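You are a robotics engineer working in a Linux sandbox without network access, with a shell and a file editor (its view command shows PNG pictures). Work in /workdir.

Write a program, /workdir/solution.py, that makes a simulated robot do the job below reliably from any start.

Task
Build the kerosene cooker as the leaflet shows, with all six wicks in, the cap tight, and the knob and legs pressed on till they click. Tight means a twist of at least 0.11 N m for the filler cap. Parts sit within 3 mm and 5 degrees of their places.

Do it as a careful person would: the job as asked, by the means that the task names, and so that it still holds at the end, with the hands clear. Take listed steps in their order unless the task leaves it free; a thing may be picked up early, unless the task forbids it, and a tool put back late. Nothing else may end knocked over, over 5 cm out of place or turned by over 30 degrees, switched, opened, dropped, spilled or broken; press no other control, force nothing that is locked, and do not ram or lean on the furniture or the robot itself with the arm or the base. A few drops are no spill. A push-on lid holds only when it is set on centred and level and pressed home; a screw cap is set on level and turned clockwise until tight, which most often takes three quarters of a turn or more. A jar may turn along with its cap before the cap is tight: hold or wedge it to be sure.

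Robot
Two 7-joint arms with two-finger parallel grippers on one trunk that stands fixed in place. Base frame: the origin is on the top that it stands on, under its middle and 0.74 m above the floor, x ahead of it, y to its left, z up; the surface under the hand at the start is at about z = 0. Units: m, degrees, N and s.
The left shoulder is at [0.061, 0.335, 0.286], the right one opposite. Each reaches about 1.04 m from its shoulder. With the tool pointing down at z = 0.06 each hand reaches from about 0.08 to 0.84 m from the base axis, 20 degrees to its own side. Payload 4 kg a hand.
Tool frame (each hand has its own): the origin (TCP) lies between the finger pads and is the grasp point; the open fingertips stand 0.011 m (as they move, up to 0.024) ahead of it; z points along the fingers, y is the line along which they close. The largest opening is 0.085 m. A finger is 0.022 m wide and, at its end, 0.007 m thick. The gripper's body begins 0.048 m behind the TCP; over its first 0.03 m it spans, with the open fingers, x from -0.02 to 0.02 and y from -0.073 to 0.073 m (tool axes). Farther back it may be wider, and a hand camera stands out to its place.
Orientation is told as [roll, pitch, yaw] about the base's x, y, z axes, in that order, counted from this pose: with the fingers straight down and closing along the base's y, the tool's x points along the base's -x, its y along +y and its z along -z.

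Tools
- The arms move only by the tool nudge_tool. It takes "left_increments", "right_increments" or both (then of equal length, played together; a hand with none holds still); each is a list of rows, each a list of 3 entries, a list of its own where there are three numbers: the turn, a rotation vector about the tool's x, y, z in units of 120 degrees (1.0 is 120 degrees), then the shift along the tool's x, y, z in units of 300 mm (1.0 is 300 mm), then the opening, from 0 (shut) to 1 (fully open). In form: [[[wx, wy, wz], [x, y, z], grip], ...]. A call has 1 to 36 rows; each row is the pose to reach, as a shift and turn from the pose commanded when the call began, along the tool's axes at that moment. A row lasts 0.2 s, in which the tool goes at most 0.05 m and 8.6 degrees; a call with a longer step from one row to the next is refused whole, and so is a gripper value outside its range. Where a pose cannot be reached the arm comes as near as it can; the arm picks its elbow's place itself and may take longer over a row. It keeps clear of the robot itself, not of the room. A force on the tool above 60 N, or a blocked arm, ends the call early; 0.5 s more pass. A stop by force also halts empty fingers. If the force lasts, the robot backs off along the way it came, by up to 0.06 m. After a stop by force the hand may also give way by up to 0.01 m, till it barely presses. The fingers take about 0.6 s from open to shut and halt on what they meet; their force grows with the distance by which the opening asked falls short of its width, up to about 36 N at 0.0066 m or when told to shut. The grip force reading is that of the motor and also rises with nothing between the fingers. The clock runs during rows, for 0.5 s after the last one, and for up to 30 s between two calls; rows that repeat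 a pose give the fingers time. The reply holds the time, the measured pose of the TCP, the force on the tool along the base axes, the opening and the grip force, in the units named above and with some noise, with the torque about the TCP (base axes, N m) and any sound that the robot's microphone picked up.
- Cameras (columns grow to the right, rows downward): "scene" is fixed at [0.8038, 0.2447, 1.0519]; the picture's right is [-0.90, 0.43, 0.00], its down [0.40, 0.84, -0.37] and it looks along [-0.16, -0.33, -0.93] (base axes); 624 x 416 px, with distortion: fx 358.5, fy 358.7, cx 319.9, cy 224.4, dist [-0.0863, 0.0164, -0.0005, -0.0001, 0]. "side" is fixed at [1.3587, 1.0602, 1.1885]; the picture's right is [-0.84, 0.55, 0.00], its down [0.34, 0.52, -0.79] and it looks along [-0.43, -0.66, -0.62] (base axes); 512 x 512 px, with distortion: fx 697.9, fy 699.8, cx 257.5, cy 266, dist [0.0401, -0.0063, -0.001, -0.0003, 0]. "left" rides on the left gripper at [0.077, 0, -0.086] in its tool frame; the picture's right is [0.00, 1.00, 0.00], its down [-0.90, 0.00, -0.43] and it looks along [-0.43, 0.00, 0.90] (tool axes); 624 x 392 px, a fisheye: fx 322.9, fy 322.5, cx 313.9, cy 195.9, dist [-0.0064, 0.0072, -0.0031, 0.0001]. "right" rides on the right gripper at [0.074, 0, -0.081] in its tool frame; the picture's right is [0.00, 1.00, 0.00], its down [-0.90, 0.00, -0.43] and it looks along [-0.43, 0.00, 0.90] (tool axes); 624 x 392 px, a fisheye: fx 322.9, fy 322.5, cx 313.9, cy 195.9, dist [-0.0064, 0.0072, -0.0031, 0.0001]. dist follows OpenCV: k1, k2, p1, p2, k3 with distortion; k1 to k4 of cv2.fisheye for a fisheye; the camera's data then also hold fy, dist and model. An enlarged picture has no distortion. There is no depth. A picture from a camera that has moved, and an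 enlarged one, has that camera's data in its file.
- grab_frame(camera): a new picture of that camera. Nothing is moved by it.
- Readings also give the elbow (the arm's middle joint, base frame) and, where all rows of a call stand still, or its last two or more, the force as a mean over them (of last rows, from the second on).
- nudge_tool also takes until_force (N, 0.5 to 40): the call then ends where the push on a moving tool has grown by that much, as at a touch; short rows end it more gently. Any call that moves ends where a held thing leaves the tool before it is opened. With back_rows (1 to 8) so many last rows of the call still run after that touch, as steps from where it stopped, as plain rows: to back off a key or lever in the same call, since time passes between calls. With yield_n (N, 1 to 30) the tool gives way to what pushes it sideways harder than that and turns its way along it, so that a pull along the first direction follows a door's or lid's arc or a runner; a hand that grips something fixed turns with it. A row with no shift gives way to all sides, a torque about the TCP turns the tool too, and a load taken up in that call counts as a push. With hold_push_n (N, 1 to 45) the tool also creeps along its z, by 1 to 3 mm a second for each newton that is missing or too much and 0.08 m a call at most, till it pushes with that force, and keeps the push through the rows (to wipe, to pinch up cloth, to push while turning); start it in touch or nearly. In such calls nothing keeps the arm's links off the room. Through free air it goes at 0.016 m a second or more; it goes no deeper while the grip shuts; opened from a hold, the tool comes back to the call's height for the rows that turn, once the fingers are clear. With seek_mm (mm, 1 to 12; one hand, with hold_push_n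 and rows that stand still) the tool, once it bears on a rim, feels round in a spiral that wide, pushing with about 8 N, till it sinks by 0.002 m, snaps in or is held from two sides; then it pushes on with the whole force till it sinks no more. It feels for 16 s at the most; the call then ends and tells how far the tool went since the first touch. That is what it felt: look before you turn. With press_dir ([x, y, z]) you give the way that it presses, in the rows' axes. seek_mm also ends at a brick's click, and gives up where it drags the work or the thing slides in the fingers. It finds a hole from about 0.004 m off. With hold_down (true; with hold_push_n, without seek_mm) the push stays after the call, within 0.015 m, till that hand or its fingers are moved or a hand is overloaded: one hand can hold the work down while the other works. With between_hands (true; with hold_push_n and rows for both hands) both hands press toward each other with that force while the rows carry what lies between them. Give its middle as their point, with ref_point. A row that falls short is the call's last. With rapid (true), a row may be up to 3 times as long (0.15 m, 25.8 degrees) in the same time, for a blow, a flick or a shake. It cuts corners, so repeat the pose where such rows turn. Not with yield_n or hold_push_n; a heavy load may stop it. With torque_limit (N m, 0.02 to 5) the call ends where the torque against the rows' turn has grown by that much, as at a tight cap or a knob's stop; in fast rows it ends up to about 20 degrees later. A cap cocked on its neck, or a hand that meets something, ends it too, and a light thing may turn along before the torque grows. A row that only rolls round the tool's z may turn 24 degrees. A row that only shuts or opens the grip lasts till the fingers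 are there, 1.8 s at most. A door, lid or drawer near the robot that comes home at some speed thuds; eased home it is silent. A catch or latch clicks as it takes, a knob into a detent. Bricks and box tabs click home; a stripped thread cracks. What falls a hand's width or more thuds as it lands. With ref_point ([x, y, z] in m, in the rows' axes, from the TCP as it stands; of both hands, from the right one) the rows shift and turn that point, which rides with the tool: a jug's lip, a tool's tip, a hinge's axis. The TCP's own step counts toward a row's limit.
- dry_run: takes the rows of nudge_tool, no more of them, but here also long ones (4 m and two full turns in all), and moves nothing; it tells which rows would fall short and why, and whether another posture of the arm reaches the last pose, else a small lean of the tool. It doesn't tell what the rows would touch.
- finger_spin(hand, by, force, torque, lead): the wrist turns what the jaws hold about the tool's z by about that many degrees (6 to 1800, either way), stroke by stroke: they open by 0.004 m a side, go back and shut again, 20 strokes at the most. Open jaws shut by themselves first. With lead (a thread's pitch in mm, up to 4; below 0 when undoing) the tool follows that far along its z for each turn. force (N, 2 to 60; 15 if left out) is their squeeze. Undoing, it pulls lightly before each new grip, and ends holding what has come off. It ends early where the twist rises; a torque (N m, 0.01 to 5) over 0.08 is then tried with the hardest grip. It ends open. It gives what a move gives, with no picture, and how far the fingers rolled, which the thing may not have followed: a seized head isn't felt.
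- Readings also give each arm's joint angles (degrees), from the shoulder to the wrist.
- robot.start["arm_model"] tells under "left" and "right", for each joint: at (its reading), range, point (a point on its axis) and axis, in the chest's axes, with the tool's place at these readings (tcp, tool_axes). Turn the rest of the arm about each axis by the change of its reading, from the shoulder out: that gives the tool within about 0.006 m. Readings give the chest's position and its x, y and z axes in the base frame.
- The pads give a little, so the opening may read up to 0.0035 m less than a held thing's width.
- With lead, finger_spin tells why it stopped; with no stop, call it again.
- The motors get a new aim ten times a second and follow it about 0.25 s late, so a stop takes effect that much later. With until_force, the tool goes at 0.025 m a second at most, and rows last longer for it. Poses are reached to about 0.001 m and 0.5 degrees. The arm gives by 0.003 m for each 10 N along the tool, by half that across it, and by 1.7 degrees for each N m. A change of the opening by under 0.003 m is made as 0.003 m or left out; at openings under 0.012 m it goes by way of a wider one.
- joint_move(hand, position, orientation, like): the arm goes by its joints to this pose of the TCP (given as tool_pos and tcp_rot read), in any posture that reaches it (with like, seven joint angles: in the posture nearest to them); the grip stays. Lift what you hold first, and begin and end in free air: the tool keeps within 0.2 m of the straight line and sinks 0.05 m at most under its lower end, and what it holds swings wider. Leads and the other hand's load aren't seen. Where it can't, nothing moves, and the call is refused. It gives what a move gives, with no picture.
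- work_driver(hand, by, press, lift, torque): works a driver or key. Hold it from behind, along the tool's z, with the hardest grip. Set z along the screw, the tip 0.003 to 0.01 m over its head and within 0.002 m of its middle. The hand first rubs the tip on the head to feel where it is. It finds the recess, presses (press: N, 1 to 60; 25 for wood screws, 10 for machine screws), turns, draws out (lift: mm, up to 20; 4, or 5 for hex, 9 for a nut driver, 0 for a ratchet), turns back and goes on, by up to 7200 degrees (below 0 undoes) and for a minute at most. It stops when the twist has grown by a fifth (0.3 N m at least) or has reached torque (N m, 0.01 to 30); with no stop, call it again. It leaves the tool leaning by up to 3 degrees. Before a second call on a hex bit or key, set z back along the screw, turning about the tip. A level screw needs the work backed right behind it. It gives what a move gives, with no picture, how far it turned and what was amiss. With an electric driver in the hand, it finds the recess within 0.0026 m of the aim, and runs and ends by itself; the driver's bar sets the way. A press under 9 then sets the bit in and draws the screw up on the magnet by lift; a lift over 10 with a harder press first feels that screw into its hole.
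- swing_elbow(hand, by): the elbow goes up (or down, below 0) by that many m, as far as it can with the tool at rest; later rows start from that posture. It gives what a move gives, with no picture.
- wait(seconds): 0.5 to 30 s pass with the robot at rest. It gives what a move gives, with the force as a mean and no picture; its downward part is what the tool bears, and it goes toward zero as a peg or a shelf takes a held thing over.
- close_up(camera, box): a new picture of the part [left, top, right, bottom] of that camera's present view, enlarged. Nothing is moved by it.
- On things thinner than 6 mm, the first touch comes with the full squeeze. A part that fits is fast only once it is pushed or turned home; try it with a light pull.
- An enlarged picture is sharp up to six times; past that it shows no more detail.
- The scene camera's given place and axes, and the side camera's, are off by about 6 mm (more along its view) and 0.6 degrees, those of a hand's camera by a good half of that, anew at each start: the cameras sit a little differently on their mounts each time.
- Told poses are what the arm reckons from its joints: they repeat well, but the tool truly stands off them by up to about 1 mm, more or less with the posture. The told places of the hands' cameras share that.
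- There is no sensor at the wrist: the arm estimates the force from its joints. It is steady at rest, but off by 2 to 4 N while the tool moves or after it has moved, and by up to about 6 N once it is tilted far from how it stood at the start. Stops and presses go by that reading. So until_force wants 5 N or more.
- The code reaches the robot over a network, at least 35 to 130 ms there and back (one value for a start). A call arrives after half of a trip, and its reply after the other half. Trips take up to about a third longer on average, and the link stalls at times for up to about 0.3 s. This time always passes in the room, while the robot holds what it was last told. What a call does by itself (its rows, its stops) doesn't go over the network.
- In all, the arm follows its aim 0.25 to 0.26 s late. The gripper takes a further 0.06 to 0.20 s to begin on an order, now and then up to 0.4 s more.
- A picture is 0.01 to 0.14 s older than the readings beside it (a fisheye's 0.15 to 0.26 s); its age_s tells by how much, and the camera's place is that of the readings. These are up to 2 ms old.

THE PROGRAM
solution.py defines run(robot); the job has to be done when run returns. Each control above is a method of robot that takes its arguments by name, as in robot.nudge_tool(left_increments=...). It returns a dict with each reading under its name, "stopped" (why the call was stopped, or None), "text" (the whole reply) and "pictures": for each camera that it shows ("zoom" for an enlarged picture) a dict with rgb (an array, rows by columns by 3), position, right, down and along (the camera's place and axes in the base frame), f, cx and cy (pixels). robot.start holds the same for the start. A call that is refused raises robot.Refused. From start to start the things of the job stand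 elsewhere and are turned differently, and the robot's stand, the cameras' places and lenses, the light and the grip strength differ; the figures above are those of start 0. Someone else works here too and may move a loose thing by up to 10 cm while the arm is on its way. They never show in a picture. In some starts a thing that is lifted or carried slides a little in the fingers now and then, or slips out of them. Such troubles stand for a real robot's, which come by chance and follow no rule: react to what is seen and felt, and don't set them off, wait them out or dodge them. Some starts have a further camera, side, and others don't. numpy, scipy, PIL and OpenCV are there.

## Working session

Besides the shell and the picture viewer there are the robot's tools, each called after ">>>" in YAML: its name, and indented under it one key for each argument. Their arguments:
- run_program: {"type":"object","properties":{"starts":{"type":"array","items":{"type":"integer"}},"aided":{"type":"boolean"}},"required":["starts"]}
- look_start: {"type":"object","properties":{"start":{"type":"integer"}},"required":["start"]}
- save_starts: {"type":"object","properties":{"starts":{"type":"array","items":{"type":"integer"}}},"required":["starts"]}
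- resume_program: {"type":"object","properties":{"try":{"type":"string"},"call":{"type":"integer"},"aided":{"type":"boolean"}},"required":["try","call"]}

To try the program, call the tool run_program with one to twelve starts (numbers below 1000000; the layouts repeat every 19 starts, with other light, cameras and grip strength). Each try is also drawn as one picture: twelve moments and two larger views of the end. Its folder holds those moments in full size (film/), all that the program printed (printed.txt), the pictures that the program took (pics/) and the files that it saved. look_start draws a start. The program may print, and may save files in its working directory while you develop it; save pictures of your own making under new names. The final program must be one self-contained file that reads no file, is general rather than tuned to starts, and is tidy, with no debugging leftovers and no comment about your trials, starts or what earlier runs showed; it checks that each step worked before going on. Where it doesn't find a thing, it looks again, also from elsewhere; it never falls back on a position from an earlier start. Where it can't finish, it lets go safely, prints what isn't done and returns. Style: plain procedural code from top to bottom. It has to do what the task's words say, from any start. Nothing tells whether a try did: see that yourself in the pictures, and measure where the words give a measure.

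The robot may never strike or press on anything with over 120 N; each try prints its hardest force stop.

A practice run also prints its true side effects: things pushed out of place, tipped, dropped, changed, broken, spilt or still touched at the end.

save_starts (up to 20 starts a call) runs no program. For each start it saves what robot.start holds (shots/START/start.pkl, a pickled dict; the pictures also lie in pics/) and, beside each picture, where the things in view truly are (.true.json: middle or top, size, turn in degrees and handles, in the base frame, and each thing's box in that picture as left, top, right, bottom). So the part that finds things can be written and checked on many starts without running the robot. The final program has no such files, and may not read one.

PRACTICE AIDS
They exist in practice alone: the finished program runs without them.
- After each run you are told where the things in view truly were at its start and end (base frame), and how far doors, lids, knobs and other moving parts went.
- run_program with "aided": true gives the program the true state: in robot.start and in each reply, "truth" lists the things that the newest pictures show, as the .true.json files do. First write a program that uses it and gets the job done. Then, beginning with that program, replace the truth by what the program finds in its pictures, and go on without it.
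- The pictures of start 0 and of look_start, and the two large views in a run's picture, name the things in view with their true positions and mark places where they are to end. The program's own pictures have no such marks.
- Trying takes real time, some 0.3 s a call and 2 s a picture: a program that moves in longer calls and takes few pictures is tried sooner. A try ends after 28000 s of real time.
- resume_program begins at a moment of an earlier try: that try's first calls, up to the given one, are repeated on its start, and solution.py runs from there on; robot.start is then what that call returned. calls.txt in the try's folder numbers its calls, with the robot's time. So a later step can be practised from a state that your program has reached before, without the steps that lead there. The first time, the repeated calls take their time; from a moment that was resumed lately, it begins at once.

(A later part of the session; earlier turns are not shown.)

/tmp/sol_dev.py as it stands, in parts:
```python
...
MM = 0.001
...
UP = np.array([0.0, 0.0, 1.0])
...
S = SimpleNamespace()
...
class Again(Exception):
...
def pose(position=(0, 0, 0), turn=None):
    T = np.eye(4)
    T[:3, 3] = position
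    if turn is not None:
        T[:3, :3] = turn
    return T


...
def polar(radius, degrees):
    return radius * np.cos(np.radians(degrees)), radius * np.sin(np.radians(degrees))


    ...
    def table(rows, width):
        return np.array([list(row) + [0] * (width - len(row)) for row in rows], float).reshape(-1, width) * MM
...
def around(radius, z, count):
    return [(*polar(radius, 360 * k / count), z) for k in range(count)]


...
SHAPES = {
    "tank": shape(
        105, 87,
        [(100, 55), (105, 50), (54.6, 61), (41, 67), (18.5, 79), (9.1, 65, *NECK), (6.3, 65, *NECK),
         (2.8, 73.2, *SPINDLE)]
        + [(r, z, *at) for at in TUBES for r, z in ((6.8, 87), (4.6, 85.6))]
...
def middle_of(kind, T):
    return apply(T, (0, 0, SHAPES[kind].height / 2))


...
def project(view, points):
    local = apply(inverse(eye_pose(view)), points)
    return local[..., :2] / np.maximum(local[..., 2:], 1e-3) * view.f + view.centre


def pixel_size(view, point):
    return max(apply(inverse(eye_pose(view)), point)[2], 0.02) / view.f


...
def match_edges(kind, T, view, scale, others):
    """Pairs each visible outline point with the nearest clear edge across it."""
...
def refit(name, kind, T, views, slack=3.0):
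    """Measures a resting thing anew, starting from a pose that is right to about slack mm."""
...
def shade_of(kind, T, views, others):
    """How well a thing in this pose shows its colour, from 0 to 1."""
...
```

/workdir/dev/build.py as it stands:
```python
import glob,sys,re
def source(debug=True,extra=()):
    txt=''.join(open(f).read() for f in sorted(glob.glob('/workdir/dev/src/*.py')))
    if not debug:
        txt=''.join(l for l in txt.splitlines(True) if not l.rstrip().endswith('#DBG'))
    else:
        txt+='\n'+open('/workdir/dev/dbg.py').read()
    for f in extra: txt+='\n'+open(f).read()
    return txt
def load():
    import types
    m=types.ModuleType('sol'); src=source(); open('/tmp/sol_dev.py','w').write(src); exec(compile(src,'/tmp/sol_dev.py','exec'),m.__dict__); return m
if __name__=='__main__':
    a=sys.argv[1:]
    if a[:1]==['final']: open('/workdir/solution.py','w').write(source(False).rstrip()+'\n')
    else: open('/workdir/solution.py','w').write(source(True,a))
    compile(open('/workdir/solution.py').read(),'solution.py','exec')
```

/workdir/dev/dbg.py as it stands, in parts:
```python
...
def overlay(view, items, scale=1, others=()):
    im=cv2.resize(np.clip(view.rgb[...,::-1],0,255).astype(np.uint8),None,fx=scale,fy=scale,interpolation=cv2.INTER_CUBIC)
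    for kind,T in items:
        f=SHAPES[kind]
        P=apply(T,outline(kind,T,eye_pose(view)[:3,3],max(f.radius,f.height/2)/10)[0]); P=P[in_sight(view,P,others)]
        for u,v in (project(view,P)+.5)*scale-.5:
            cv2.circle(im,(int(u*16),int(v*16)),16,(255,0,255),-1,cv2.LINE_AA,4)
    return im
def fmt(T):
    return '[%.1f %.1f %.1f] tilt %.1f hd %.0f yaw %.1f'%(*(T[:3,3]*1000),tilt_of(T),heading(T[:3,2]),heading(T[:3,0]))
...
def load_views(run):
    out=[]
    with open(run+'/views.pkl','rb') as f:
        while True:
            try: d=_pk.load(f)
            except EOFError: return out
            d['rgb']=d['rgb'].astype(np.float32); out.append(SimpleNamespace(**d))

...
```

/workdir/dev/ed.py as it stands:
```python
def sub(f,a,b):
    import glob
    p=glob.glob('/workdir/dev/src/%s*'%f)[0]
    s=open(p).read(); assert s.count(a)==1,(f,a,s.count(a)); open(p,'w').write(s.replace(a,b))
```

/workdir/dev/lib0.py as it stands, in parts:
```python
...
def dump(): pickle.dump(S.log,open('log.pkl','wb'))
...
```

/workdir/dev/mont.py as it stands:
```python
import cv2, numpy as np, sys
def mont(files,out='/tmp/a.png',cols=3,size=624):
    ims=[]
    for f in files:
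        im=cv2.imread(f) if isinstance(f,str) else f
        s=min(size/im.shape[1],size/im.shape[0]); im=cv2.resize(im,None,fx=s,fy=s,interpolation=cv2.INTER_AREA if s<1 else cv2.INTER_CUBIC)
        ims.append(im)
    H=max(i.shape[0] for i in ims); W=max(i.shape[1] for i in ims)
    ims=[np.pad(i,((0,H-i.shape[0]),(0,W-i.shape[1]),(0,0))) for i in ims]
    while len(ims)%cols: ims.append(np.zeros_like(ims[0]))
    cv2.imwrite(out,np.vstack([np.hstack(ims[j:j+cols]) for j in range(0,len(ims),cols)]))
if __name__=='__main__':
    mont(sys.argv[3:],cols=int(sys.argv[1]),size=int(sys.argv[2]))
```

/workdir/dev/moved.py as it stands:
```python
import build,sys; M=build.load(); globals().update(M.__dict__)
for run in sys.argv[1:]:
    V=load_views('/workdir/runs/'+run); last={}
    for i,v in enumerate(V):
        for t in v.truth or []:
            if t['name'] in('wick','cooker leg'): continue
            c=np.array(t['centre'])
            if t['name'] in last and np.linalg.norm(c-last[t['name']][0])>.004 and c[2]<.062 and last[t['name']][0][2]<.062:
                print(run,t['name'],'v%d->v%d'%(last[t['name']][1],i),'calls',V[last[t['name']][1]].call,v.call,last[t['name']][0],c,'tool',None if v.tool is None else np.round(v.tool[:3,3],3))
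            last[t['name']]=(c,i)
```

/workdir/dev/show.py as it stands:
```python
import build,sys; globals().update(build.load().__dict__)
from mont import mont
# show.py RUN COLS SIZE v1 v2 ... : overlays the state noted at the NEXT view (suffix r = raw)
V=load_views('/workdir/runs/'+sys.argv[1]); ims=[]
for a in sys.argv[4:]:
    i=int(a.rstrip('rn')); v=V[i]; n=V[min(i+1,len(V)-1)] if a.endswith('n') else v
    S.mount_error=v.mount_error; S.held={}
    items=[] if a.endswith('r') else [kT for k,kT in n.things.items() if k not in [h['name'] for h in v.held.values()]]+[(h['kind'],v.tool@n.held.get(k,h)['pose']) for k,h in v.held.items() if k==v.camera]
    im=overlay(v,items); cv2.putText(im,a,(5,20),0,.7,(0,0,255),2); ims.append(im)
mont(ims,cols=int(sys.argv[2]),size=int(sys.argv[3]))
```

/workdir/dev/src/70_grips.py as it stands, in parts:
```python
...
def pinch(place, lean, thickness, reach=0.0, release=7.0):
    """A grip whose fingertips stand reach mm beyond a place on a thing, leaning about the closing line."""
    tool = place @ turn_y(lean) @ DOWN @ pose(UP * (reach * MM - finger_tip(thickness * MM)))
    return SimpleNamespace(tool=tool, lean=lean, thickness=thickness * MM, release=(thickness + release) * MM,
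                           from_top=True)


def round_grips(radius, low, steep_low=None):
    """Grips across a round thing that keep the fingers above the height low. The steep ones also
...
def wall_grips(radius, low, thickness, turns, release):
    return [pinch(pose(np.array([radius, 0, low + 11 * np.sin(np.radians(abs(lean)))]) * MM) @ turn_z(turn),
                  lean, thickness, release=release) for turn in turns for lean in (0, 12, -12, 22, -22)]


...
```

>>> run_program:
  starts: [1,2,4,11,13,15,16,18]
  aided: true

```text
start 1: the program ran to its end; ended at 441 s after 188 calls; force stops 0; side effects: none; picture: runs/018_start1/film.png
truly, at the start (base frame, m): cooker tank middle [0.54, 0.027, 0.044], turned 139.0 degrees; wick middle [0.458, 0.263, 0.029], turned 144.0 degrees; wick middle [0.426, 0.286, 0.029], turned 144.0 degrees; wick middle [0.393, 0.31, 0.029], turned 144.0 degrees; wick middle [0.361, 0.333, 0.029], turned 144.0 degrees; wick middle [0.328, 0.357, 0.029], turned 144.0 degrees; wick middle [0.296, 0.38, 0.029], turned 144.0 degrees; small flame sleeve middle [0.865, -0.166, 0.042], turned 29.0 degrees; wide flame sleeve middle [0.625, -0.158, 0.047], turned 112.0 degrees; heat shield middle [0.8, -0.294, 0.059], turned 123.0 degrees; flame spreader middle [0.819, -0.088, 0.02], turned 8.0 degrees; pan ring middle [0.303, 0.185, 0.023], turned 144.0 degrees; filler cap middle [0.684, -0.047, 0.018], turned 51.0 degrees; wick knob middle [0.119, 0.182, 0.018], turned -124.0 degrees; cooker leg middle [0.68, -0.338, 0.07], turned 135.0 degrees; cooker leg middle [0.631, -0.288, 0.07], turned 135.0 degrees
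truly, at the end (base frame, m): cooker tank middle [0.539, 0.026, 0.044], turned 139.0 degrees; wick middle [0.572, 0.037, 0.087], turned 178.0 degrees; wick middle [0.565, 0.005, 0.087], turned 177.0 degrees; wick middle [0.533, -0.007, 0.087], turned 178.0 degrees; wick middle [0.507, 0.016, 0.087], turned 133.0 degrees; wick middle [0.513, 0.049, 0.087], turned 103.0 degrees; wick middle [0.546, 0.06, 0.087], turned 103.0 degrees; small flame sleeve middle [0.54, 0.027, 0.1], turned 84.0 degrees; wide flame sleeve middle [0.539, 0.027, 0.099], turned 150.0 degrees; heat shield middle [0.8, -0.294, 0.059], turned 123.0 degrees; flame spreader middle [0.819, -0.088, 0.02], turned 8.0 degrees; pan ring middle [0.303, 0.185, 0.023], turned 144.0 degrees; filler cap middle [0.594, 0.09, 0.066], turned 78.0 degrees; wick knob middle [0.456, 0.042, 0.07], turned -178.0 degrees; cooker leg middle [0.68, -0.338, 0.07], turned 135.0 degrees; cooker leg middle [0.631, -0.289, 0.07], turned 135.0 degrees
stopped: there is no way to grip the spreader; not done: spreader, shield, leg 1, leg 2, leg 3, ring

start 2: the program ran to its end; ended at 712 s after 330 calls; force stops 0; side effects: none; picture: runs/018_start2/film.png
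truly, at the start (base frame, m): cooker tank middle [0.506, -0.003, 0.044], turned 93.0 degrees; wick middle [0.663, 0.175, 0.029], turned 91.0 degrees; wick middle [0.662, 0.215, 0.029], turned 91.0 degrees; wick middle [0.661, 0.255, 0.029], turned 91.0 degrees; wick middle [0.66, 0.295, 0.029], turned 91.0 degrees; wick middle [0.659, 0.335, 0.029], turned 91.0 degrees; wick middle [0.658, 0.375, 0.029], turned 91.0 degrees; small flame sleeve middle [0.699, -0.454, 0.038], turned -45.0 degrees; wide flame sleeve middle [0.557, -0.189, 0.047], turned 83.0 degrees; heat shield middle [0.534, -0.397, 0.059], turned -89.0 degrees; flame spreader middle [0.65, -0.359, 0.022], turned 64.0 degrees; pan ring middle [0.507, 0.251, 0.023], turned 91.0 degrees; filler cap middle [0.399, -0.262, 0.014], turned -132.0 degrees; wick knob middle [0.474, 0.435, 0.011], turned 0.0 degrees; cooker leg middle [0.438, -0.377, 0.07], turned 89.0 degrees; cooker leg middle [0.439, -0.307, 0.07], turned 89.0 degrees
truly, at the end (base frame, m): cooker tank middle [0.504, -0.002, 0.044], turned 94.0 degrees; wick middle [0.534, -0.017, 0.087], turned 80.0 degrees; wick middle [0.506, -0.036, 0.087], turned 50.0 degrees; wick middle [0.476, -0.021, 0.087], turned 50.0 degrees; wick middle [0.473, 0.013, 0.087], turned 50.0 degrees; wick middle [0.502, 0.032, 0.087], turned 66.0 degrees; wick middle [0.532, 0.017, 0.087], turned 34.0 degrees; small flame sleeve middle [0.504, -0.001, 0.1], turned 8.0 degrees; wide flame sleeve middle [0.504, -0.002, 0.099], turned 81.0 degrees; heat shield middle [0.505, -0.001, 0.105], turned -3.0 degrees; flame spreader middle [0.505, -0.002, 0.138], turned 66.0 degrees; pan ring middle [0.495, -0.003, 0.177], turned 94.0 degrees; filler cap middle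 [0.588, 0.004, 0.066], turned -102.0 degrees; wick knob middle [0.457, 0.069, 0.07], turned -123.0 degrees; cooker leg middle [0.551, -0.073, 0.116], turned 62.0 degrees; cooker leg middle [0.419, -0.008, 0.116], turned 152.0 degrees
the knob is not where it was
the knob is not where it was
the knob has been set down for a new grip
the cooker is built

start 4: the program ran to its end; ended at 662 s after 308 calls; force stops 0; side effects: none; picture: runs/018_start4/film.png
truly, at the start (base frame, m): cooker tank middle [0.521, -0.001, 0.044], turned -88.0 degrees; wick middle [0.66, 0.193, 0.029], turned 95.0 degrees; wick middle [0.657, 0.233, 0.029], turned 95.0 degrees; wick middle [0.654, 0.273, 0.029], turned 95.0 degrees; wick middle [0.651, 0.313, 0.029], turned 95.0 degrees; wick middle [0.648, 0.353, 0.029], turned 95.0 degrees; wick middle [0.644, 0.393, 0.029], turned 95.0 degrees; small flame sleeve middle [0.593, -0.454, 0.039], turned -111.0 degrees; wide flame sleeve middle [0.572, -0.189, 0.047], turned 160.0 degrees; heat shield middle [0.477, -0.422, 0.059], turned -173.0 degrees; flame spreader middle [0.641, -0.3, 0.022], turned 8.0 degrees; pan ring middle [0.477, 0.399, 0.023], turned -46.0 degrees; filler cap middle [0.669, -0.218, 0.014], turned 155.0 degrees; wick knob middle [0.642, 0.161, 0.018], turned 17.0 degrees; cooker leg middle [0.392, -0.37, 0.07], turned 90.0 degrees; cooker leg middle [0.392, -0.3, 0.07], turned 90.0 degrees
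truly, at the end (base frame, m): cooker tank middle [0.521, -0.001, 0.044], turned -88.0 degrees; wick middle [0.49, 0.015, 0.087], turned 67.0 degrees; wick middle [0.519, 0.033, 0.087], turned 67.0 degrees; wick middle [0.549, 0.016, 0.087], turned 67.0 degrees; wick middle [0.551, -0.018, 0.087], turned 67.0 degrees; wick middle [0.521, -0.036, 0.087], turned 67.0 degrees; wick middle [0.492, -0.019, 0.087], turned 21.0 degrees; small flame sleeve middle [0.522, -0.001, 0.1], turned -47.0 degrees; wide flame sleeve middle [0.522, -0.001, 0.099], turned 165.0 degrees; heat shield middle [0.521, -0.001, 0.105], turned -82.0 degrees; flame spreader middle [0.521, -0.001, 0.138], turned 15.0 degrees; pan ring middle [0.53, -0.001, 0.177], turned -88.0 degrees; filler cap middle [0.437, -0.004, 0.066], turned -158.0 degrees; wick knob middle [0.566, -0.073, 0.07], turned 23.0 degrees; cooker leg middle [0.476, 0.071, 0.116], turned -178.0 degrees; cooker leg middle [0.606, 0.002, 0.116], turned 92.0 degrees
the cap has been set down for a new grip
the cooker is built

start 11: the program ran to its end; ended at 687 s after 327 calls; force stops 0; side effects: none; picture: runs/018_start11/film.png
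truly, at the start (base frame, m): cooker tank middle [0.574, 0.034, 0.044], turned 90.0 degrees; wick middle [0.675, 0.228, 0.029], turned 92.0 degrees; wick middle [0.673, 0.268, 0.029], turned 92.0 degrees; wick middle [0.671, 0.308, 0.029], turned 92.0 degrees; wick middle [0.67, 0.348, 0.029], turned 92.0 degrees; wick middle [0.668, 0.388, 0.029], turned 92.0 degrees; wick middle [0.667, 0.428, 0.029], turned 92.0 degrees; small flame sleeve middle [0.682, -0.39, 0.042], turned -24.0 degrees; wide flame sleeve middle [0.528, -0.169, 0.047], turned -103.0 degrees; heat shield middle [0.548, -0.385, 0.059], turned 71.0 degrees; flame spreader middle [0.694, -0.248, 0.022], turned 56.0 degrees; pan ring middle [0.532, 0.264, 0.023], turned 104.0 degrees; filler cap middle [0.68, -0.155, 0.018], turned -102.0 degrees; wick knob middle [0.539, 0.474, 0.013], turned 162.0 degrees; cooker leg middle [0.447, -0.338, 0.07], turned 91.0 degrees; cooker leg middle [0.445, -0.268, 0.07], turned 91.0 degrees
truly, at the end (base frame, m): cooker tank middle [0.573, 0.034, 0.044], turned 91.0 degrees; wick middle [0.603, 0.017, 0.087], turned 94.0 degrees; wick middle [0.574, 0.0, 0.087], turned 79.0 degrees; wick middle [0.543, 0.017, 0.087], turned 79.0 degrees; wick middle [0.544, 0.05, 0.087], turned 79.0 degrees; wick middle [0.572, 0.068, 0.087], turned 79.0 degrees; wick middle [0.603, 0.052, 0.087], turned 79.0 degrees; small flame sleeve middle [0.573, 0.035, 0.1], turned -13.0 degrees; wide flame sleeve middle [0.574, 0.034, 0.099], turned -126.0 degrees; heat shield middle [0.574, 0.035, 0.105], turned 112.0 degrees; flame spreader middle [0.572, 0.035, 0.138], turned 102.0 degrees; pan ring middle [0.563, 0.034, 0.177], turned 91.0 degrees; filler cap middle [0.657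, 0.036, 0.066], turned -106.0 degrees; wick knob middle [0.528, 0.107, 0.07], turned 39.0 degrees; cooker leg middle [0.617, -0.039, 0.116], turned 32.0 degrees; cooker leg middle [0.488, 0.032, 0.116], turned 167.0 degrees
the wide sleeve slipped out of the fingers
the wide sleeve is not where it was
the shield slipped out of the fingers
the shield is not where it was
the shield slipped out of the fingers
the shield is not where it was
the cooker is built

start 13: the program ran to its end; ended at 672 s after 315 calls; force stops 0; side effects: none; picture: runs/018_start13/film.png
truly, at the start (base frame, m): cooker tank middle [0.515, -0.118, 0.044], turned 176.0 degrees; wick middle [0.674, 0.065, 0.029], turned 86.0 degrees; wick middle [0.677, 0.104, 0.029], turned 86.0 degrees; wick middle [0.68, 0.144, 0.029], turned 86.0 degrees; wick middle [0.683, 0.184, 0.029], turned 86.0 degrees; wick middle [0.685, 0.224, 0.029], turned 86.0 degrees; wick middle [0.688, 0.264, 0.029], turned 86.0 degrees; small flame sleeve middle [0.668, -0.477, 0.042], turned 3.0 degrees; wide flame sleeve middle [0.529, -0.32, 0.047], turned -61.0 degrees; heat shield middle [0.542, -0.468, 0.059], turned 90.0 degrees; flame spreader middle [0.72, -0.344, 0.019], turned -130.0 degrees; pan ring middle [0.576, 0.198, 0.023], turned 84.0 degrees; filler cap middle [0.646, -0.336, 0.018], turned -164.0 degrees; wick knob middle [0.685, 0.324, 0.011], turned 175.0 degrees; cooker leg middle [0.442, -0.47, 0.07], turned 90.0 degrees; cooker leg middle [0.442, -0.4, 0.07], turned 90.0 degrees
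truly, at the end (base frame, m): cooker tank middle [0.513, -0.117, 0.044], turned 175.0 degrees; wick middle [0.499, -0.087, 0.087], turned 51.0 degrees; wick middle [0.48, -0.114, 0.087], turned 51.0 degrees; wick middle [0.494, -0.145, 0.087], turned 36.0 degrees; wick middle [0.528, -0.148, 0.087], turned 36.0 degrees; wick middle [0.547, -0.119, 0.087], turned 22.0 degrees; wick middle [0.533, -0.089, 0.087], turned 21.0 degrees; small flame sleeve middle [0.513, -0.118, 0.1], turned 28.0 degrees; wide flame sleeve middle [0.513, -0.117, 0.099], turned -63.0 degrees; heat shield middle [0.513, -0.117, 0.105], turned 158.0 degrees; flame spreader middle [0.514, -0.117, 0.138], turned -137.0 degrees; pan ring middle [0.506, -0.112, 0.177], turned 55.0 degrees; filler cap middle [0.521, -0.033, 0.066], turned -118.0 degrees; wick knob middle [0.436, -0.153, 0.07], turned 23.0 degrees; cooker leg middle [0.444, -0.068, 0.116], turned -170.0 degrees; cooker leg middle [0.506, -0.202, 0.116], turned 85.0 degrees
the knob is not where it was
the knob has been set down for a new grip
the cooker is built

start 15: the program ran to its end; ended at 666 s after 315 calls; force stops 0; side effects: none; picture: runs/018_start15/film.png
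truly, at the start (base frame, m): cooker tank middle [0.53, -0.01, 0.044], turned 90.0 degrees; wick middle [0.675, 0.178, 0.029], turned 91.0 degrees; wick middle [0.675, 0.218, 0.029], turned 91.0 degrees; wick middle [0.674, 0.258, 0.029], turned 91.0 degrees; wick middle [0.674, 0.298, 0.029], turned 91.0 degrees; wick middle [0.673, 0.338, 0.029], turned 91.0 degrees; wick middle [0.673, 0.378, 0.029], turned 91.0 degrees; small flame sleeve middle [0.665, -0.435, 0.042], turned 118.0 degrees; wide flame sleeve middle [0.534, -0.218, 0.047], turned -126.0 degrees; heat shield middle [0.543, -0.389, 0.059], turned 94.0 degrees; flame spreader middle [0.713, -0.302, 0.02], turned 170.0 degrees; pan ring middle [0.501, 0.216, 0.023], turned -101.0 degrees; filler cap middle [0.65, -0.164, 0.014], turned 168.0 degrees; wick knob middle [0.5, 0.401, 0.018], turned -131.0 degrees; cooker leg middle [0.443, -0.398, 0.07], turned 94.0 degrees; cooker leg middle [0.438, -0.328, 0.07], turned 94.0 degrees
truly, at the end (base frame, m): cooker tank middle [0.528, -0.011, 0.044], turned 91.0 degrees; wick middle [0.557, -0.027, 0.087], turned 77.0 degrees; wick middle [0.528, -0.045, 0.087], turned 62.0 degrees; wick middle [0.498, -0.028, 0.087], turned 48.0 degrees; wick middle [0.497, 0.006, 0.087], turned 62.0 degrees; wick middle [0.526, 0.023, 0.087], turned 62.0 degrees; wick middle [0.557, 0.007, 0.087], turned 17.0 degrees; small flame sleeve middle [0.528, -0.01, 0.1], turned 129.0 degrees; wide flame sleeve middle [0.528, -0.009, 0.099], turned -122.0 degrees; heat shield middle [0.527, -0.01, 0.105], turned 161.0 degrees; flame spreader middle [0.529, -0.01, 0.138], turned -177.0 degrees; pan ring middle [0.533, -0.018, 0.177], turned -149.0 degrees; filler cap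 middle [0.612, -0.009, 0.066], turned 120.0 degrees; wick knob middle [0.483, 0.062, 0.07], turned -154.0 degrees; cooker leg middle [0.572, -0.083, 0.116], turned 66.0 degrees; cooker leg middle [0.443, -0.013, 0.116], turned -175.0 degrees
the knob is not where it was
the wide sleeve slipped out of the fingers
the wide sleeve is not where it was
the cooker is built

start 16: the program ran to its end; ended at 664 s after 304 calls; force stops 0; side effects: none; picture: runs/018_start16/film.png
truly, at the start (base frame, m): cooker tank middle [0.566, -0.022, 0.044], turned -173.0 degrees; wick middle [0.62, 0.178, 0.029], turned 90.0 degrees; wick middle [0.62, 0.218, 0.029], turned 90.0 degrees; wick middle [0.62, 0.258, 0.029], turned 90.0 degrees; wick middle [0.62, 0.298, 0.029], turned 90.0 degrees; wick middle [0.62, 0.338, 0.029], turned 90.0 degrees; wick middle [0.62, 0.378, 0.029], turned 90.0 degrees; small flame sleeve middle [0.626, -0.409, 0.042], turned 94.0 degrees; wide flame sleeve middle [0.59, -0.221, 0.047], turned 4.0 degrees; heat shield middle [0.497, -0.364, 0.059], turned -83.0 degrees; flame spreader middle [0.62, -0.311, 0.022], turned 94.0 degrees; pan ring middle [0.47, 0.346, 0.023], turned -148.0 degrees; filler cap middle [0.36, -0.383, 0.014], turned -130.0 degrees; wick knob middle [0.67, 0.383, 0.009], turned -14.0 degrees; cooker leg middle [0.402, -0.398, 0.07], turned 94.0 degrees; cooker leg middle [0.397, -0.328, 0.07], turned 94.0 degrees
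truly, at the end (base frame, m): cooker tank middle [0.563, -0.02, 0.044], turned -174.0 degrees; wick middle [0.543, 0.006, 0.087], turned 66.0 degrees; wick middle [0.529, -0.025, 0.087], turned 51.0 degrees; wick middle [0.55, -0.052, 0.087], turned 36.0 degrees; wick middle [0.584, -0.048, 0.087], turned 36.0 degrees; wick middle [0.597, -0.017, 0.087], turned 36.0 degrees; wick middle [0.577, 0.01, 0.087], turned 21.0 degrees; small flame sleeve middle [0.564, -0.021, 0.1], turned 103.0 degrees; wide flame sleeve middle [0.563, -0.021, 0.099], turned 8.0 degrees; heat shield middle [0.564, -0.02, 0.105], turned -16.0 degrees; flame spreader middle [0.562, -0.02, 0.138], turned 101.0 degrees; pan ring middle [0.565, -0.029, 0.177], turned -174.0 degrees; filler cap middle [0.554, 0.063, 0.066], turned -169.0 degrees; wick knob middle [0.494, -0.07, 0.07], turned -69.0 degrees; cooker leg middle [0.485, 0.014, 0.116], turned -170.0 degrees; cooker leg middle [0.572, -0.105, 0.116], turned 39.0 degrees
the cap has been set down for a new grip
the cooker is built

start 18: the program ran to its end; ended at 642 s after 295 calls; force stops 0; side effects: none; picture: runs/018_start18/film.png
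truly, at the start (base frame, m): cooker tank middle [0.556, 0.046, 0.044], turned -12.0 degrees; wick middle [0.667, 0.244, 0.029], turned 89.0 degrees; wick middle [0.668, 0.284, 0.029], turned 89.0 degrees; wick middle [0.669, 0.323, 0.029], turned 89.0 degrees; wick middle [0.67, 0.363, 0.029], turned 89.0 degrees; wick middle [0.671, 0.403, 0.029], turned 89.0 degrees; wick middle [0.672, 0.443, 0.029], turned 89.0 degrees; small flame sleeve middle [0.668, -0.426, 0.024], turned 179.0 degrees; wide flame sleeve middle [0.54, -0.161, 0.047], turned 88.0 degrees; heat shield middle [0.53, -0.309, 0.059], turned 88.0 degrees; flame spreader middle [0.675, -0.225, 0.022], turned -153.0 degrees; pan ring middle [0.495, 0.343, 0.023], turned -88.0 degrees; filler cap middle [0.7, -0.12, 0.018], turned -117.0 degrees; wick knob middle [0.639, 0.323, 0.018], turned 102.0 degrees; cooker leg middle [0.43, -0.308, 0.07], turned 88.0 degrees; cooker leg middle [0.432, -0.238, 0.07], turned 88.0 degrees
truly, at the end (base frame, m): cooker tank middle [0.553, 0.044, 0.044], turned -13.0 degrees; wick middle [0.563, 0.012, 0.087], turned 46.0 degrees; wick middle [0.587, 0.036, 0.087], turned 46.0 degrees; wick middle [0.576, 0.068, 0.087], turned 46.0 degrees; wick middle [0.543, 0.075, 0.087], turned 46.0 degrees; wick middle [0.52, 0.051, 0.087], turned 31.0 degrees; wick middle [0.531, 0.018, 0.087], turned 16.0 degrees; small flame sleeve middle [0.553, 0.044, 0.1], turned -84.0 degrees; wide flame sleeve middle [0.554, 0.044, 0.099], turned 100.0 degrees; heat shield middle [0.553, 0.043, 0.105], turned 147.0 degrees; flame spreader middle [0.553, 0.043, 0.138], turned -150.0 degrees; pan ring middle [0.56, 0.036, 0.177], turned -133.0 degrees; filler cap middle [0.535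, -0.038, 0.066], turned -121.0 degrees; wick knob middle [0.634, 0.069, 0.07], turned 106.0 degrees; cooker leg middle [0.616, -0.014, 0.116], turned 31.0 degrees; cooker leg middle [0.572, 0.126, 0.116], turned 91.0 degrees
the spreader is not where it was
the cooker is built
```

```bash
cd /workdir/runs && for s in 2 4 11 13 15 16 18; do echo "== $s"; grep -E -B1 "dropped|second look|set aside" 018_start$s/notes.txt | grep -v "^--" | grep -v bore | sed -e 's/ r[0-9]* / /' | cut -c1-130; done; cd ../dev; python3 moved.py 018_start2 018_start13 018_start15 018_start18 018_start11 018_start4 018_start16 | cut -c1-150
```

```text
== 2
[36 t104 v14] set aside knob [473.5 434.5 0.0] tilt 0.0 hd 91 yaw -120.0
[36 t104 v14] take knob left lean -40 True cost 3.248
[39 t113 v15] second look knob 0.545 0.46 [474.1 443.5 11.5] tilt 90.0 hd -95 yaw 85.4
[51 t138 v21] examine knob 0.387 0.397 [472.7 443.2 11.0] tilt 90.1 hd -89 yaw 91.1
[51 t138 v21] set aside knob [472.9 434.0 0.0] tilt 0.0 hd 91 yaw -120.0
[70 t176 v28] set aside knob [568.5 458.2 0.0] tilt 0.0 hd -66 yaw 105.0
== 4
[57 t143 v18] set aside cap [529.3 222.6 9.0] tilt 0.0 hd 20 yaw -135.0
== 11
[174 t403 v49] gripped 4.0 33.8 [ 0.6 -0.1 -0.6]
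[175 t404 v49] dropped wide sleeve [530.2 -168.4 39.6] tilt 0.1 hd 163 yaw -71.1
[216 t475 v62] gripped 4.0 33.6 [ 0.6 -0.3 -0.1]
[218 t479 v62] dropped shield [571.0 -158.5 132.8] tilt 0.6 hd 146 yaw -164.0
[231 t501 v67] gripped 3.2 32.8 [-0.2  0.3 -0.2]
[232 t503 v67] dropped shield [567.9 -203.2 40.0] tilt 0.2 hd -161 yaw -163.1
== 13
[39 t113 v14] examine knob 0.398 0.493 [683.9 315.3 11.4] tilt 90.2 hd 86 yaw -94.4
[39 t113 v14] set aside knob [465.4 284.7 9.0] tilt 0.0 hd -90 yaw 90.0
[39 t113 v14] take knob left lean -40 True cost 2.944
[41 t118 v15] second look knob 0.549 0.515 [685.1 332.8 11.6] tilt 90.0 hd -96 yaw 84.3
[54 t145 v21] examine knob 0.368 0.454 [684.5 315.2 10.5] tilt 90.3 hd 86 yaw -94.1
[54 t145 v21] set aside knob [464.8 284.1 9.0] tilt 0.0 hd -90 yaw 90.0
== 15
[190 t426 v54] gripped 3.4 25.3 [ 0.4  0.4 -0.2]
[192 t429 v54] dropped wide sleeve [533.4 -163.7 131.1] tilt 0.3 hd 119 yaw 45.4
== 16
[57 t147 v18] set aside cap [440.7 -143.3 -0.0] tilt 0.0 hd 11 yaw -45.0
== 18
[189 t447 v52] take spreader right lean 0 True cost 0.54
[192 t455 v53] second look spreader 0.083 0.033 [673.9 -229.8 9.0] tilt 0.0 hd -53 yaw -0.0
018_start2 wick knob v22->v23 calls 53 60 [0.474 0.435 0.011] [0.569 0.458 0.012] tool [0.479 0.458 0.241]
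018_start2 wick knob v29->v30 calls 73 80 [0.569 0.458 0.012] [0.569 0.457 0.027] tool [0.564 0.473 0.045]
018_start2 wick knob v30->v31 calls 80 86 [0.569 0.457 0.027] [0.569 0.458 0.009] tool [0.569 0.458 0.082]
018_start13 wick knob v22->v23 calls 56 63 [0.685 0.324 0.011] [0.464 0.284 0.038] tool [0.464 0.27  0.058]
018_start13 wick knob v23->v24 calls 63 69 [0.464 0.284 0.038] [0.465 0.283 0.018] tool [0.465 0.285 0.09 ]
018_start15 wick knob v13->v14 calls 34 41 [0.5   0.401 0.018] [0.44  0.323 0.018] tool [0.505 0.426 0.24 ]
018_start15 wide flame sleeve v54->v55 calls 187 194 [ 0.534 -0.218  0.047] [ 0.538 -0.2    0.047] tool [ 0.527 -0.139  0.24 ]
018_start18 flame spreader v52->v53 calls 189 192 [ 0.675 -0.225  0.022] [ 0.638 -0.176  0.022] tool [ 0.675 -0.223  0.1  ]
018_start11 heat shield v62->v63 calls 213 220 [ 0.548 -0.385  0.059] [ 0.566 -0.204  0.059] tool [ 0.569 -0.3    0.195]
018_start4 filler cap v19->v20 calls 59 65 [ 0.669 -0.218  0.014] [0.529 0.222 0.037] tool [0.526 0.219 0.057]
018_start4 filler cap v20->v21 calls 65 72 [0.529 0.222 0.037] [0.53  0.224 0.018] tool [0.528 0.222 0.09 ]
018_start16 filler cap v19->v20 calls 59 65 [ 0.36  -0.383  0.014] [ 0.439 -0.142  0.03 ] tool [ 0.447 -0.149  0.049]
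018_start16 filler cap v20->v21 calls 65 72 [ 0.439 -0.142  0.03 ] [ 0.441 -0.143  0.009] tool [ 0.44  -0.143  0.08 ]
```

```bash
cd /workdir/dev && cat > t28.py <<'E'
import build,pickle,sys,re
M=build.load(); globals().update(M.__dict__)
from mont import mont
ims=[]
for r,ids in (('018_start2',(13,14,15)),('018_start13',(13,14,15))):
    V=load_views('/workdir/runs/'+r); S.held={}
    for i in ids:
        v=V[i]; S.mount_error=v.mount_error; S.things=V[15].things
        T=V[15].things['knob'][1]
        T,sh=refit('knob','knob',T,[v]); print(r,i,round(sh,2),fmt(T),round(shade_of('knob',T,[v],[]),2))
        c=project(v,middle_of('knob',T)); h=int(0.022/pixel_size(v,middle_of('knob',T)))
        im=overlay(v,[('knob',T)],2); x,y=(c*2).astype(int); ims.append(im[max(y-2*h,0):y+2*h,max(x-2*h,0):x+2*h])
mont(ims,cols=3,size=400)
E
python3 t28.py
```

```text
018_start2 13 0.54 [473.7 426.2 10.9] tilt 89.8 hd 89 yaw 89.4 1.0
018_start2 14 0.56 [473.6 426.5 10.9] tilt 90.0 hd 90 yaw -89.8 0.0
018_start2 15 0.54 [473.0 426.1 10.9] tilt 90.1 hd 89 yaw -90.6 0.44
018_start13 13 0.5 [684.4 315.2 11.7] tilt 89.9 hd 84 yaw 84.4 1.0
018_start13 14 0.59 [683.4 315.4 11.5] tilt 90.1 hd 84 yaw -95.5 0.01
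018_start13 15 0.55 [683.5 315.8 11.6] tilt 90.1 hd 84 yaw -95.5 0.57
```

View /tmp/a.png

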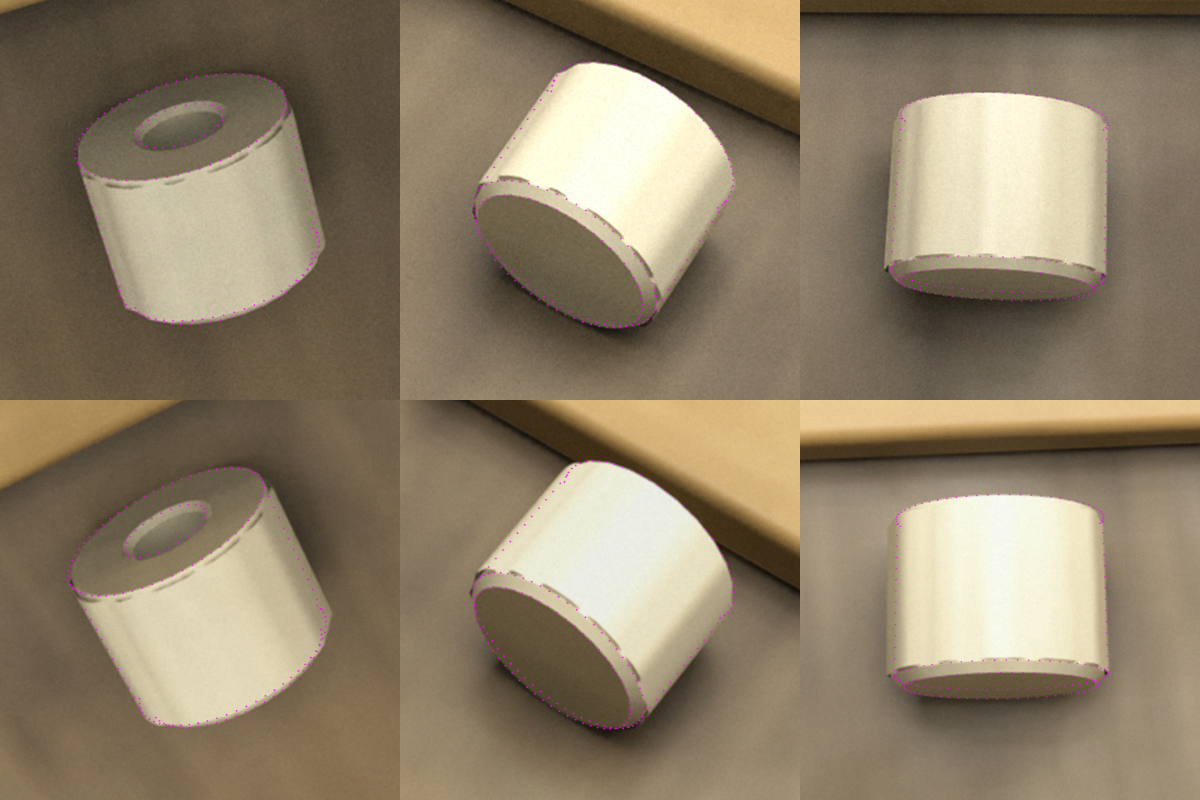

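```bash
cd /workdir/dev && python3 - <<'E'
from ed import sub
sub('20',"lines=(), colour=None, face=()):\n    \"\"\"circles","lines=(), colour=None, face=(), grain=0.15):\n    \"\"\"circles")
sub('20',"face: points that should show the named colour.\"\"\"","face: points that should show the named colour; grain: how far ribs make the edges stray.\"\"\"")
sub('20',"colour=colour, face=table(face, 3))","colour=colour, face=table(face, 3), grain=grain * MM)")
sub('20',"""colour="red", face=around(6, 12, 3) + around(6, 5, 3)),""","""colour="red", face=around(6, 12, 3) + around(6, 5, 3),
                 grain=0.28),""")
sub('20',"""colour="white", face=around(6, 16, 5)),""","""colour="white", face=around(4, 11, 5), grain=0.28),""")
sub('30',"""    matches = [m for m in (match_edges(kind, T, view, 0.15 * MM, others) for view in views) if m]""","""    matches = [m for m in (match_edges(kind, T, view, SHAPES[kind].grain, others) for view in views) if m]""")
sub('70',""""spreader": round_grips(7.5, 12.5), ""","""
         "spreader": [pinch(pose(UP * (13.5 + 11 * np.sin(np.radians(abs(lean)))) * MM), lean, 15, 2.5)
                      for lean in (0, 15, -15, 28, -28, 40, -40, 52, -52)],
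         """)
sub('70',"""round_grips(24.3, 46, 25),
         
""","""round_grips(24.3, 44, 25),
""")
sub('70',"wall_grips(44.3, 60, 4,","wall_grips(44.3, 52, 4,")
sub('70',"for lean in (0, 12, -12, 22, -22)]","for lean in (0, 12, -12, 22, -22, 33, -33)]")
sub('80',"""abs(grip.lean) <= {"cap": 0, "wick": 61, "leg": 61}.get(job.kind, 30)]""","""abs(grip.lean) <= {"cap": 0, "knob": 30}.get(job.kind, 61)]""")
E
grep -n -A8 "^GRIPS" src/70_grips.py; python3 t28.py; cat t13.py
```

```text
36:GRIPS = {"cap": both_ends(round_grips(13.1, 2.6, 2.2), 17), "knob": both_ends(round_grips(11.4, 2.6, 2.2), 18),
37-         "wick": round_grips(4, 25, 23), "leg": round_grips(6, 80, 56), "small sleeve": round_grips(24.3, 44, 25),
38-         "spreader": [pinch(pose(UP * (13.5 + 11 * np.sin(np.radians(abs(lean)))) * MM), lean, 15, 2.5)
39-                      for lean in (0, 15, -15, 28, -28, 40, -40, 52, -52)],
40-         "wide sleeve": wall_grips(44.3, 52, 4, (90, -90), 4.5),
41-         "shield": wall_grips(58.2, 84, 3.7, (90, -90), 7), "ring": wall_grips(47, 7, 6, (0, 180), 7)}
42-HOVER = 0.055
43-
44-
018_start2 13 0.68 [473.7 426.2 10.9] tilt 89.8 hd 89 yaw 89.4 1.0
018_start2 14 0.67 [473.6 426.5 10.9] tilt 90.0 hd 90 yaw -89.8 0.75
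018_start2 15 0.62 [473.0 426.1 10.9] tilt 90.1 hd 89 yaw -90.6 0.98
018_start13 13 0.63 [684.4 315.2 11.7] tilt 89.9 hd 84 yaw 84.4 1.0
018_start13 14 0.65 [683.4 315.4 11.5] tilt 90.1 hd 84 yaw -95.5 0.98
018_start13 15 0.57 [683.5 315.8 11.6] tilt 90.1 hd 84 yaw -95.5 1.0
import build,sys,time,glob,pickle; M=build.load(); globals().update(M.__dict__)
M.note=lambda *a: None
def fake_take(name,plan): print('   [aside: %s lean %d top %d -> %s]'%(plan.hand,plan.grip.lean,plan.grip.from_top,fmt(plan.goal)),end=''); S.things[name]=(S.things[name][0],plan.goal)
M.take=fake_take; M.put_down=lambda *a: None
for n in sys.argv[1:]:
    st=pickle.load(open('/workdir/shots/%s/start.pkl'%n,'rb'))
    set_up(SimpleNamespace(start=st)); del S.robot
    S.things=pickle.load(open('/workdir/dev/things_%s.pkl'%n,'rb')); t=time.time()
    print('start',n,end=': ')
    for job in STEPS:
        for _ in range(4):
            plan=plan_mount(job,S.things[job.name][1])
            if plan: break
            try: set_aside(job.name,lambda T: plan_mount(job,T))
            except Trouble as e: print('TROUBLE',e,end=' '); break
        if plan: print('%s%s%+d/%.1f'%(job.name[:2],plan.hand[0].upper(),plan.grip.lean,plan.cost),end=' ')
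        S.things[job.name]=(job.kind,seat_of(job))
    print('%.0fs'%(time.time()-t),flush=True)
```

```bash
cd /workdir/dev && python3 - <<'E'
from ed import sub
sub('70',""""spreader": [pinch(pose(UP * (13.5 + 11 * np.sin(np.radians(abs(lean)))) * MM), lean, 15, 2.5)
                      for lean in (0, 15, -15, 28, -28, 40, -40, 52, -52)],""",""""spreader": round_grips(7.5, 12.5) + [pinch(pose(UP * (13.3 + polar(11, abs(lean))[1]) * MM), lean, 15, 2.5)
                                               for lean in (40, -40, 52, -52)],""")
E
cat > t29.py <<'E'
import build,sys,pickle; M=build.load(); globals().update(M.__dict__)
for r in sys.argv[1:]:
    V=load_views('/workdir/runs/'+r); th=dict(V[13].things)
    if r=='018_start1': th['spreader']=V[-1].things['spreader']; print(fmt(th['spreader'][1]))
    pickle.dump(th,open('/workdir/dev/things_%s.pkl'%r.split('start')[1],'wb'))
E
python3 t29.py 018_start1 018_start2 018_start4 018_start11 018_start13 018_start15 018_start16 018_start18 014_start0 014_start5 014_start9 014_start17; grep -E "spreader" ../runs/018_start1/notes.txt | cut -c1-140; python3 t13.py 1 4 16 2>&1 | cut -c1-420; grep -h "leaflet" ../runs/018*/notes.txt | cut -c1-100
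```

```text
[813.7 -91.9 6.9] tilt 22.4 hd 48 yaw 45.8
[17 t43 r84 v6] spreader 0.47 [813.7 -91.9 6.9] tilt 22.4 hd 48 yaw 45.8
[187 t435 r729 v54] examine spreader 0.364 0.413 [814.4 -91.8 8.4] tilt 24.7 hd 45 yaw 44.9
[187 t435 r729 v54] stopped: there is no way to grip the spreader
start 1: knR+0/0.9 caR+0/1.5 wiR-15/1.6 wiR-15/1.4 wiL+15/1.4 wiL+0/1.2 wiL+0/0.9 wiL+0/0.8 smR+28/2.6 wiR+0/1.6 spR+52/3.0 shR-12/1.8 leR+0/0.3 leR+0/0.9 leR+0/0.9 riR+0/0.5 5s
start 4: knL+0/0.6    [aside: right lean 15 top 1 -> [529.2 222.6 9.0] tilt 0.0 hd -26 yaw -120.0]caL+0/0.6 wiL+0/0.7 wiL+0/0.7 wiL+0/0.7 wiL+0/0.6 wiL+0/0.6 wiL+0/0.6 smR+0/1.5 wiR+0/1.7 spR+0/0.6 shR+0/1.5 leL+0/0.4 leR+0/0.9 leR+0/0.8 riL+0/0.6 5s
start 16: knL+0/2.3 TROUBLE there is no way to grip the cap wiL+0/0.6 wiL+0/0.6 wiL+0/0.6 wiL+0/0.7 wiL+0/0.7 wiL+0/0.7 smR+0/0.6 wiR+0/1.7 spR+0/0.7 shR+0/1.5 leR+0/0.7 leR+0/1.3 leL+0/1.2 riL+0/0.7 6s
[30 t83 r159 v12] leaflet 0.86 [-2.3 -4.9 0.0] tilt 0.0 hd 84 yaw -1.0
[30 t81 r152 v12] leaflet 0.746 [10.1 -2.2 0.0] tilt 0.0 hd 76 yaw 0.9
[33 t89 r163 v12] leaflet 0.646 [-1.7 -1.5 0.0] tilt 0.0 hd 31 yaw 0.5
[32 t83 r165 v12] leaflet 0.635 [1.3 6.2 -0.0] tilt 0.1 hd -85 yaw 2.9
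[31 t83 r143 v12] leaflet 0.828 [-2.4 -4.9 0.0] tilt 0.0 hd -38 yaw -0.0
[32 t85 r162 v12] leaflet 0.693 [11.5 7.9 -0.0] tilt 0.1 hd 88 yaw 0.8
[31 t83 r159 v12] leaflet 0.779 [-11.3 10.6 0.0] tilt 0.1 hd -60 yaw -1.4
[31 t83 r158 v12] leaflet 0.728 [-1.0 -8.0 0.0] tilt 0.0 hd -48 yaw -1.3
```

```bash
cd /workdir/dev && cat > t30.py <<'E'
import json,numpy as np
for n in range(19):
    th=json.load(open('/workdir/shots/%d/pics/000_scene.true.json'%n))['things']
    g=lambda k:[t for t in th if t['name']==k]
    w=np.array([t['centre'][:2] for t in g('wick')]); l=np.array([t['centre'][:2] for t in g('cooker leg')])
    tank=np.array(g('cooker tank')[0]['centre'][:2])
    def frame(p,o):
        y=p[-1]-p[0]; y/=np.linalg.norm(y); return o,np.array([[y[1],-y[0]],y])
    ow,Rw=frame(w,w.mean(0)); ow=ow-Rw[0]*.115
    ol,Rl=frame(l,l[1]); ol=ol+Rl[0]*.115
    s='%2d '%n
    for k,o,R in (('small flame sleeve',ol,Rl),('wide flame sleeve',ol,Rl),('heat shield',ol,Rl),('flame spreader',ol,Rl),('filler cap',ol,Rl),('cooker tank',ol,Rl),('pan ring',ow,Rw),('wick knob',ow,Rw)):
        t=g(k)[0]; p=R@(np.array(t['centre'][:2])-o)*1000
        s+='%s %4d %4d %-3s|'%(k.split()[-2 if 'sleeve' not in k else 0][:2]+k.split()[-1][0],p[0],p[1],int(t['tilt']) or '')
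    print(s)
E
python3 t30.py; python3 show.py 018_start1 2 500 53 54
```

```text
 0 sms  105 -122    |wis   -9   80    |hes  -14 -105    |fls  107    3    |fic  107  117    |cot   40  311    |par  -66  -45    |wik   30   83    |
 1 sms  137  -76    |wis  -28   97    |hes    1 -122    |fls  159   11 28 |fic   91  135    |cot   40  288    |par  -38  -19    |wik -149  127    |
 2 sms  147 -143 16 |wis    1  119    |hes  -18  -88    |fls   96  -48    |fic -155   44 29 |cot  -52  304    |par  -39  -20    |wik  -67  164 90 |
 3 sms   98  -68    |wis   -9   80    |hes  -15  -67    |fls  139   16    |fic  138   85    |cot  -33  270    |par  -17  -53    |wik   77  122    |
 4 sms   85 -154 18 |wis   64  110    |hes  -30 -122    |fls  134    0    |fic  162   81 28 |cot   14  299    |par  -51  119    |wik   94 -130    |
 5 sms -100  134    |wis   -8   80    |hes   22 -118    |fls  163   15 22 |fic  136   99    |cot  -33  293    |par  -50  -54    |wik  -91  113    |
 6 sms  146  -96    |wis  -35  103    |hes  -14  -67    |fls  122   -4    |fic   83 -116    |cot    3  307    |par  -97   82    |wik   27  163 90 |
 7 sms  154 -151 13 |wis   26  119    |hes  -26  -37    |fls  118    7    |fic  146  118    |cot  -10  293    |par   -6  -66    |wik   47  106    |
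 8 sms  138  -79    |wis  -12   56    |hes  -24 -105    |fls  141   17    |fic  148  105    |cot  -21  312    |par  -30  -48    |wik -132  130    |
 9 sms  108 -112    |wis  -10   80    |hes  -14  -67    |fls  110   53    |fic  -99  193 180|cot  -22  317    |par -124   71    |wik   71  130    |
10 sms  107  -94    |wis   -9   80    |hes  -15  -67    |fls  103  -18    |fic  136   89    |cot   -2  311    |par  -12  130    |wik  174   56 90 |
11 sms  118 -128    |wis  -29   96    |hes  -15 -119    |fls  134   12    |fic  123  106    |cot   22  298    |par  -26  -58    |wik  -10  151 28 |
12 sms  111  -39    |wis   -8   80    |hes   92 -154 7  |fls  111   53    |fic -110  114    |cot    1  269    |par  -44  -58    |wik   51  136    |
13 sms  110  -76    |wis  -28   80    |hes  -15  -68    |fls  162   56 22 |fic   88   64    |cot  -42  282    |par    7   26    |wik  107  159 90 |
14 sms   88 -109    |wis   10   74    |hes  -15  -67    |fls  126    6    |fic -124  116    |cot   -7  298    |par  -56  -26    |wik  174   98 90 |
15 sms  103 -122    |wis  -11  102    |hes  -14  -68    |fls  161    6 26 |fic  108  148 30 |cot    0  310    |par  -58  -60    |wik  -57  124    |
16 sms  107  -97    |wis   85   92    |hes  -17  -43    |fls  108    1    |fic -155  -52 30 |cot   75  293    |par  -35   67    |wik  165  104    |
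17 sms  109 -187 90 |wis  -32  106    |hes  -15  -68    |fls  118   16    |fic -126  184 180|cot    1  288    |par  -39  -19    |wik  -77  103    |
18 sms  126 -181 90 |wis   -9   80    |hes  -15  -68    |fls  127   19    |fic  149  125    |cot    0  287    |par  -59   -4    |wik   85  -21    |
```

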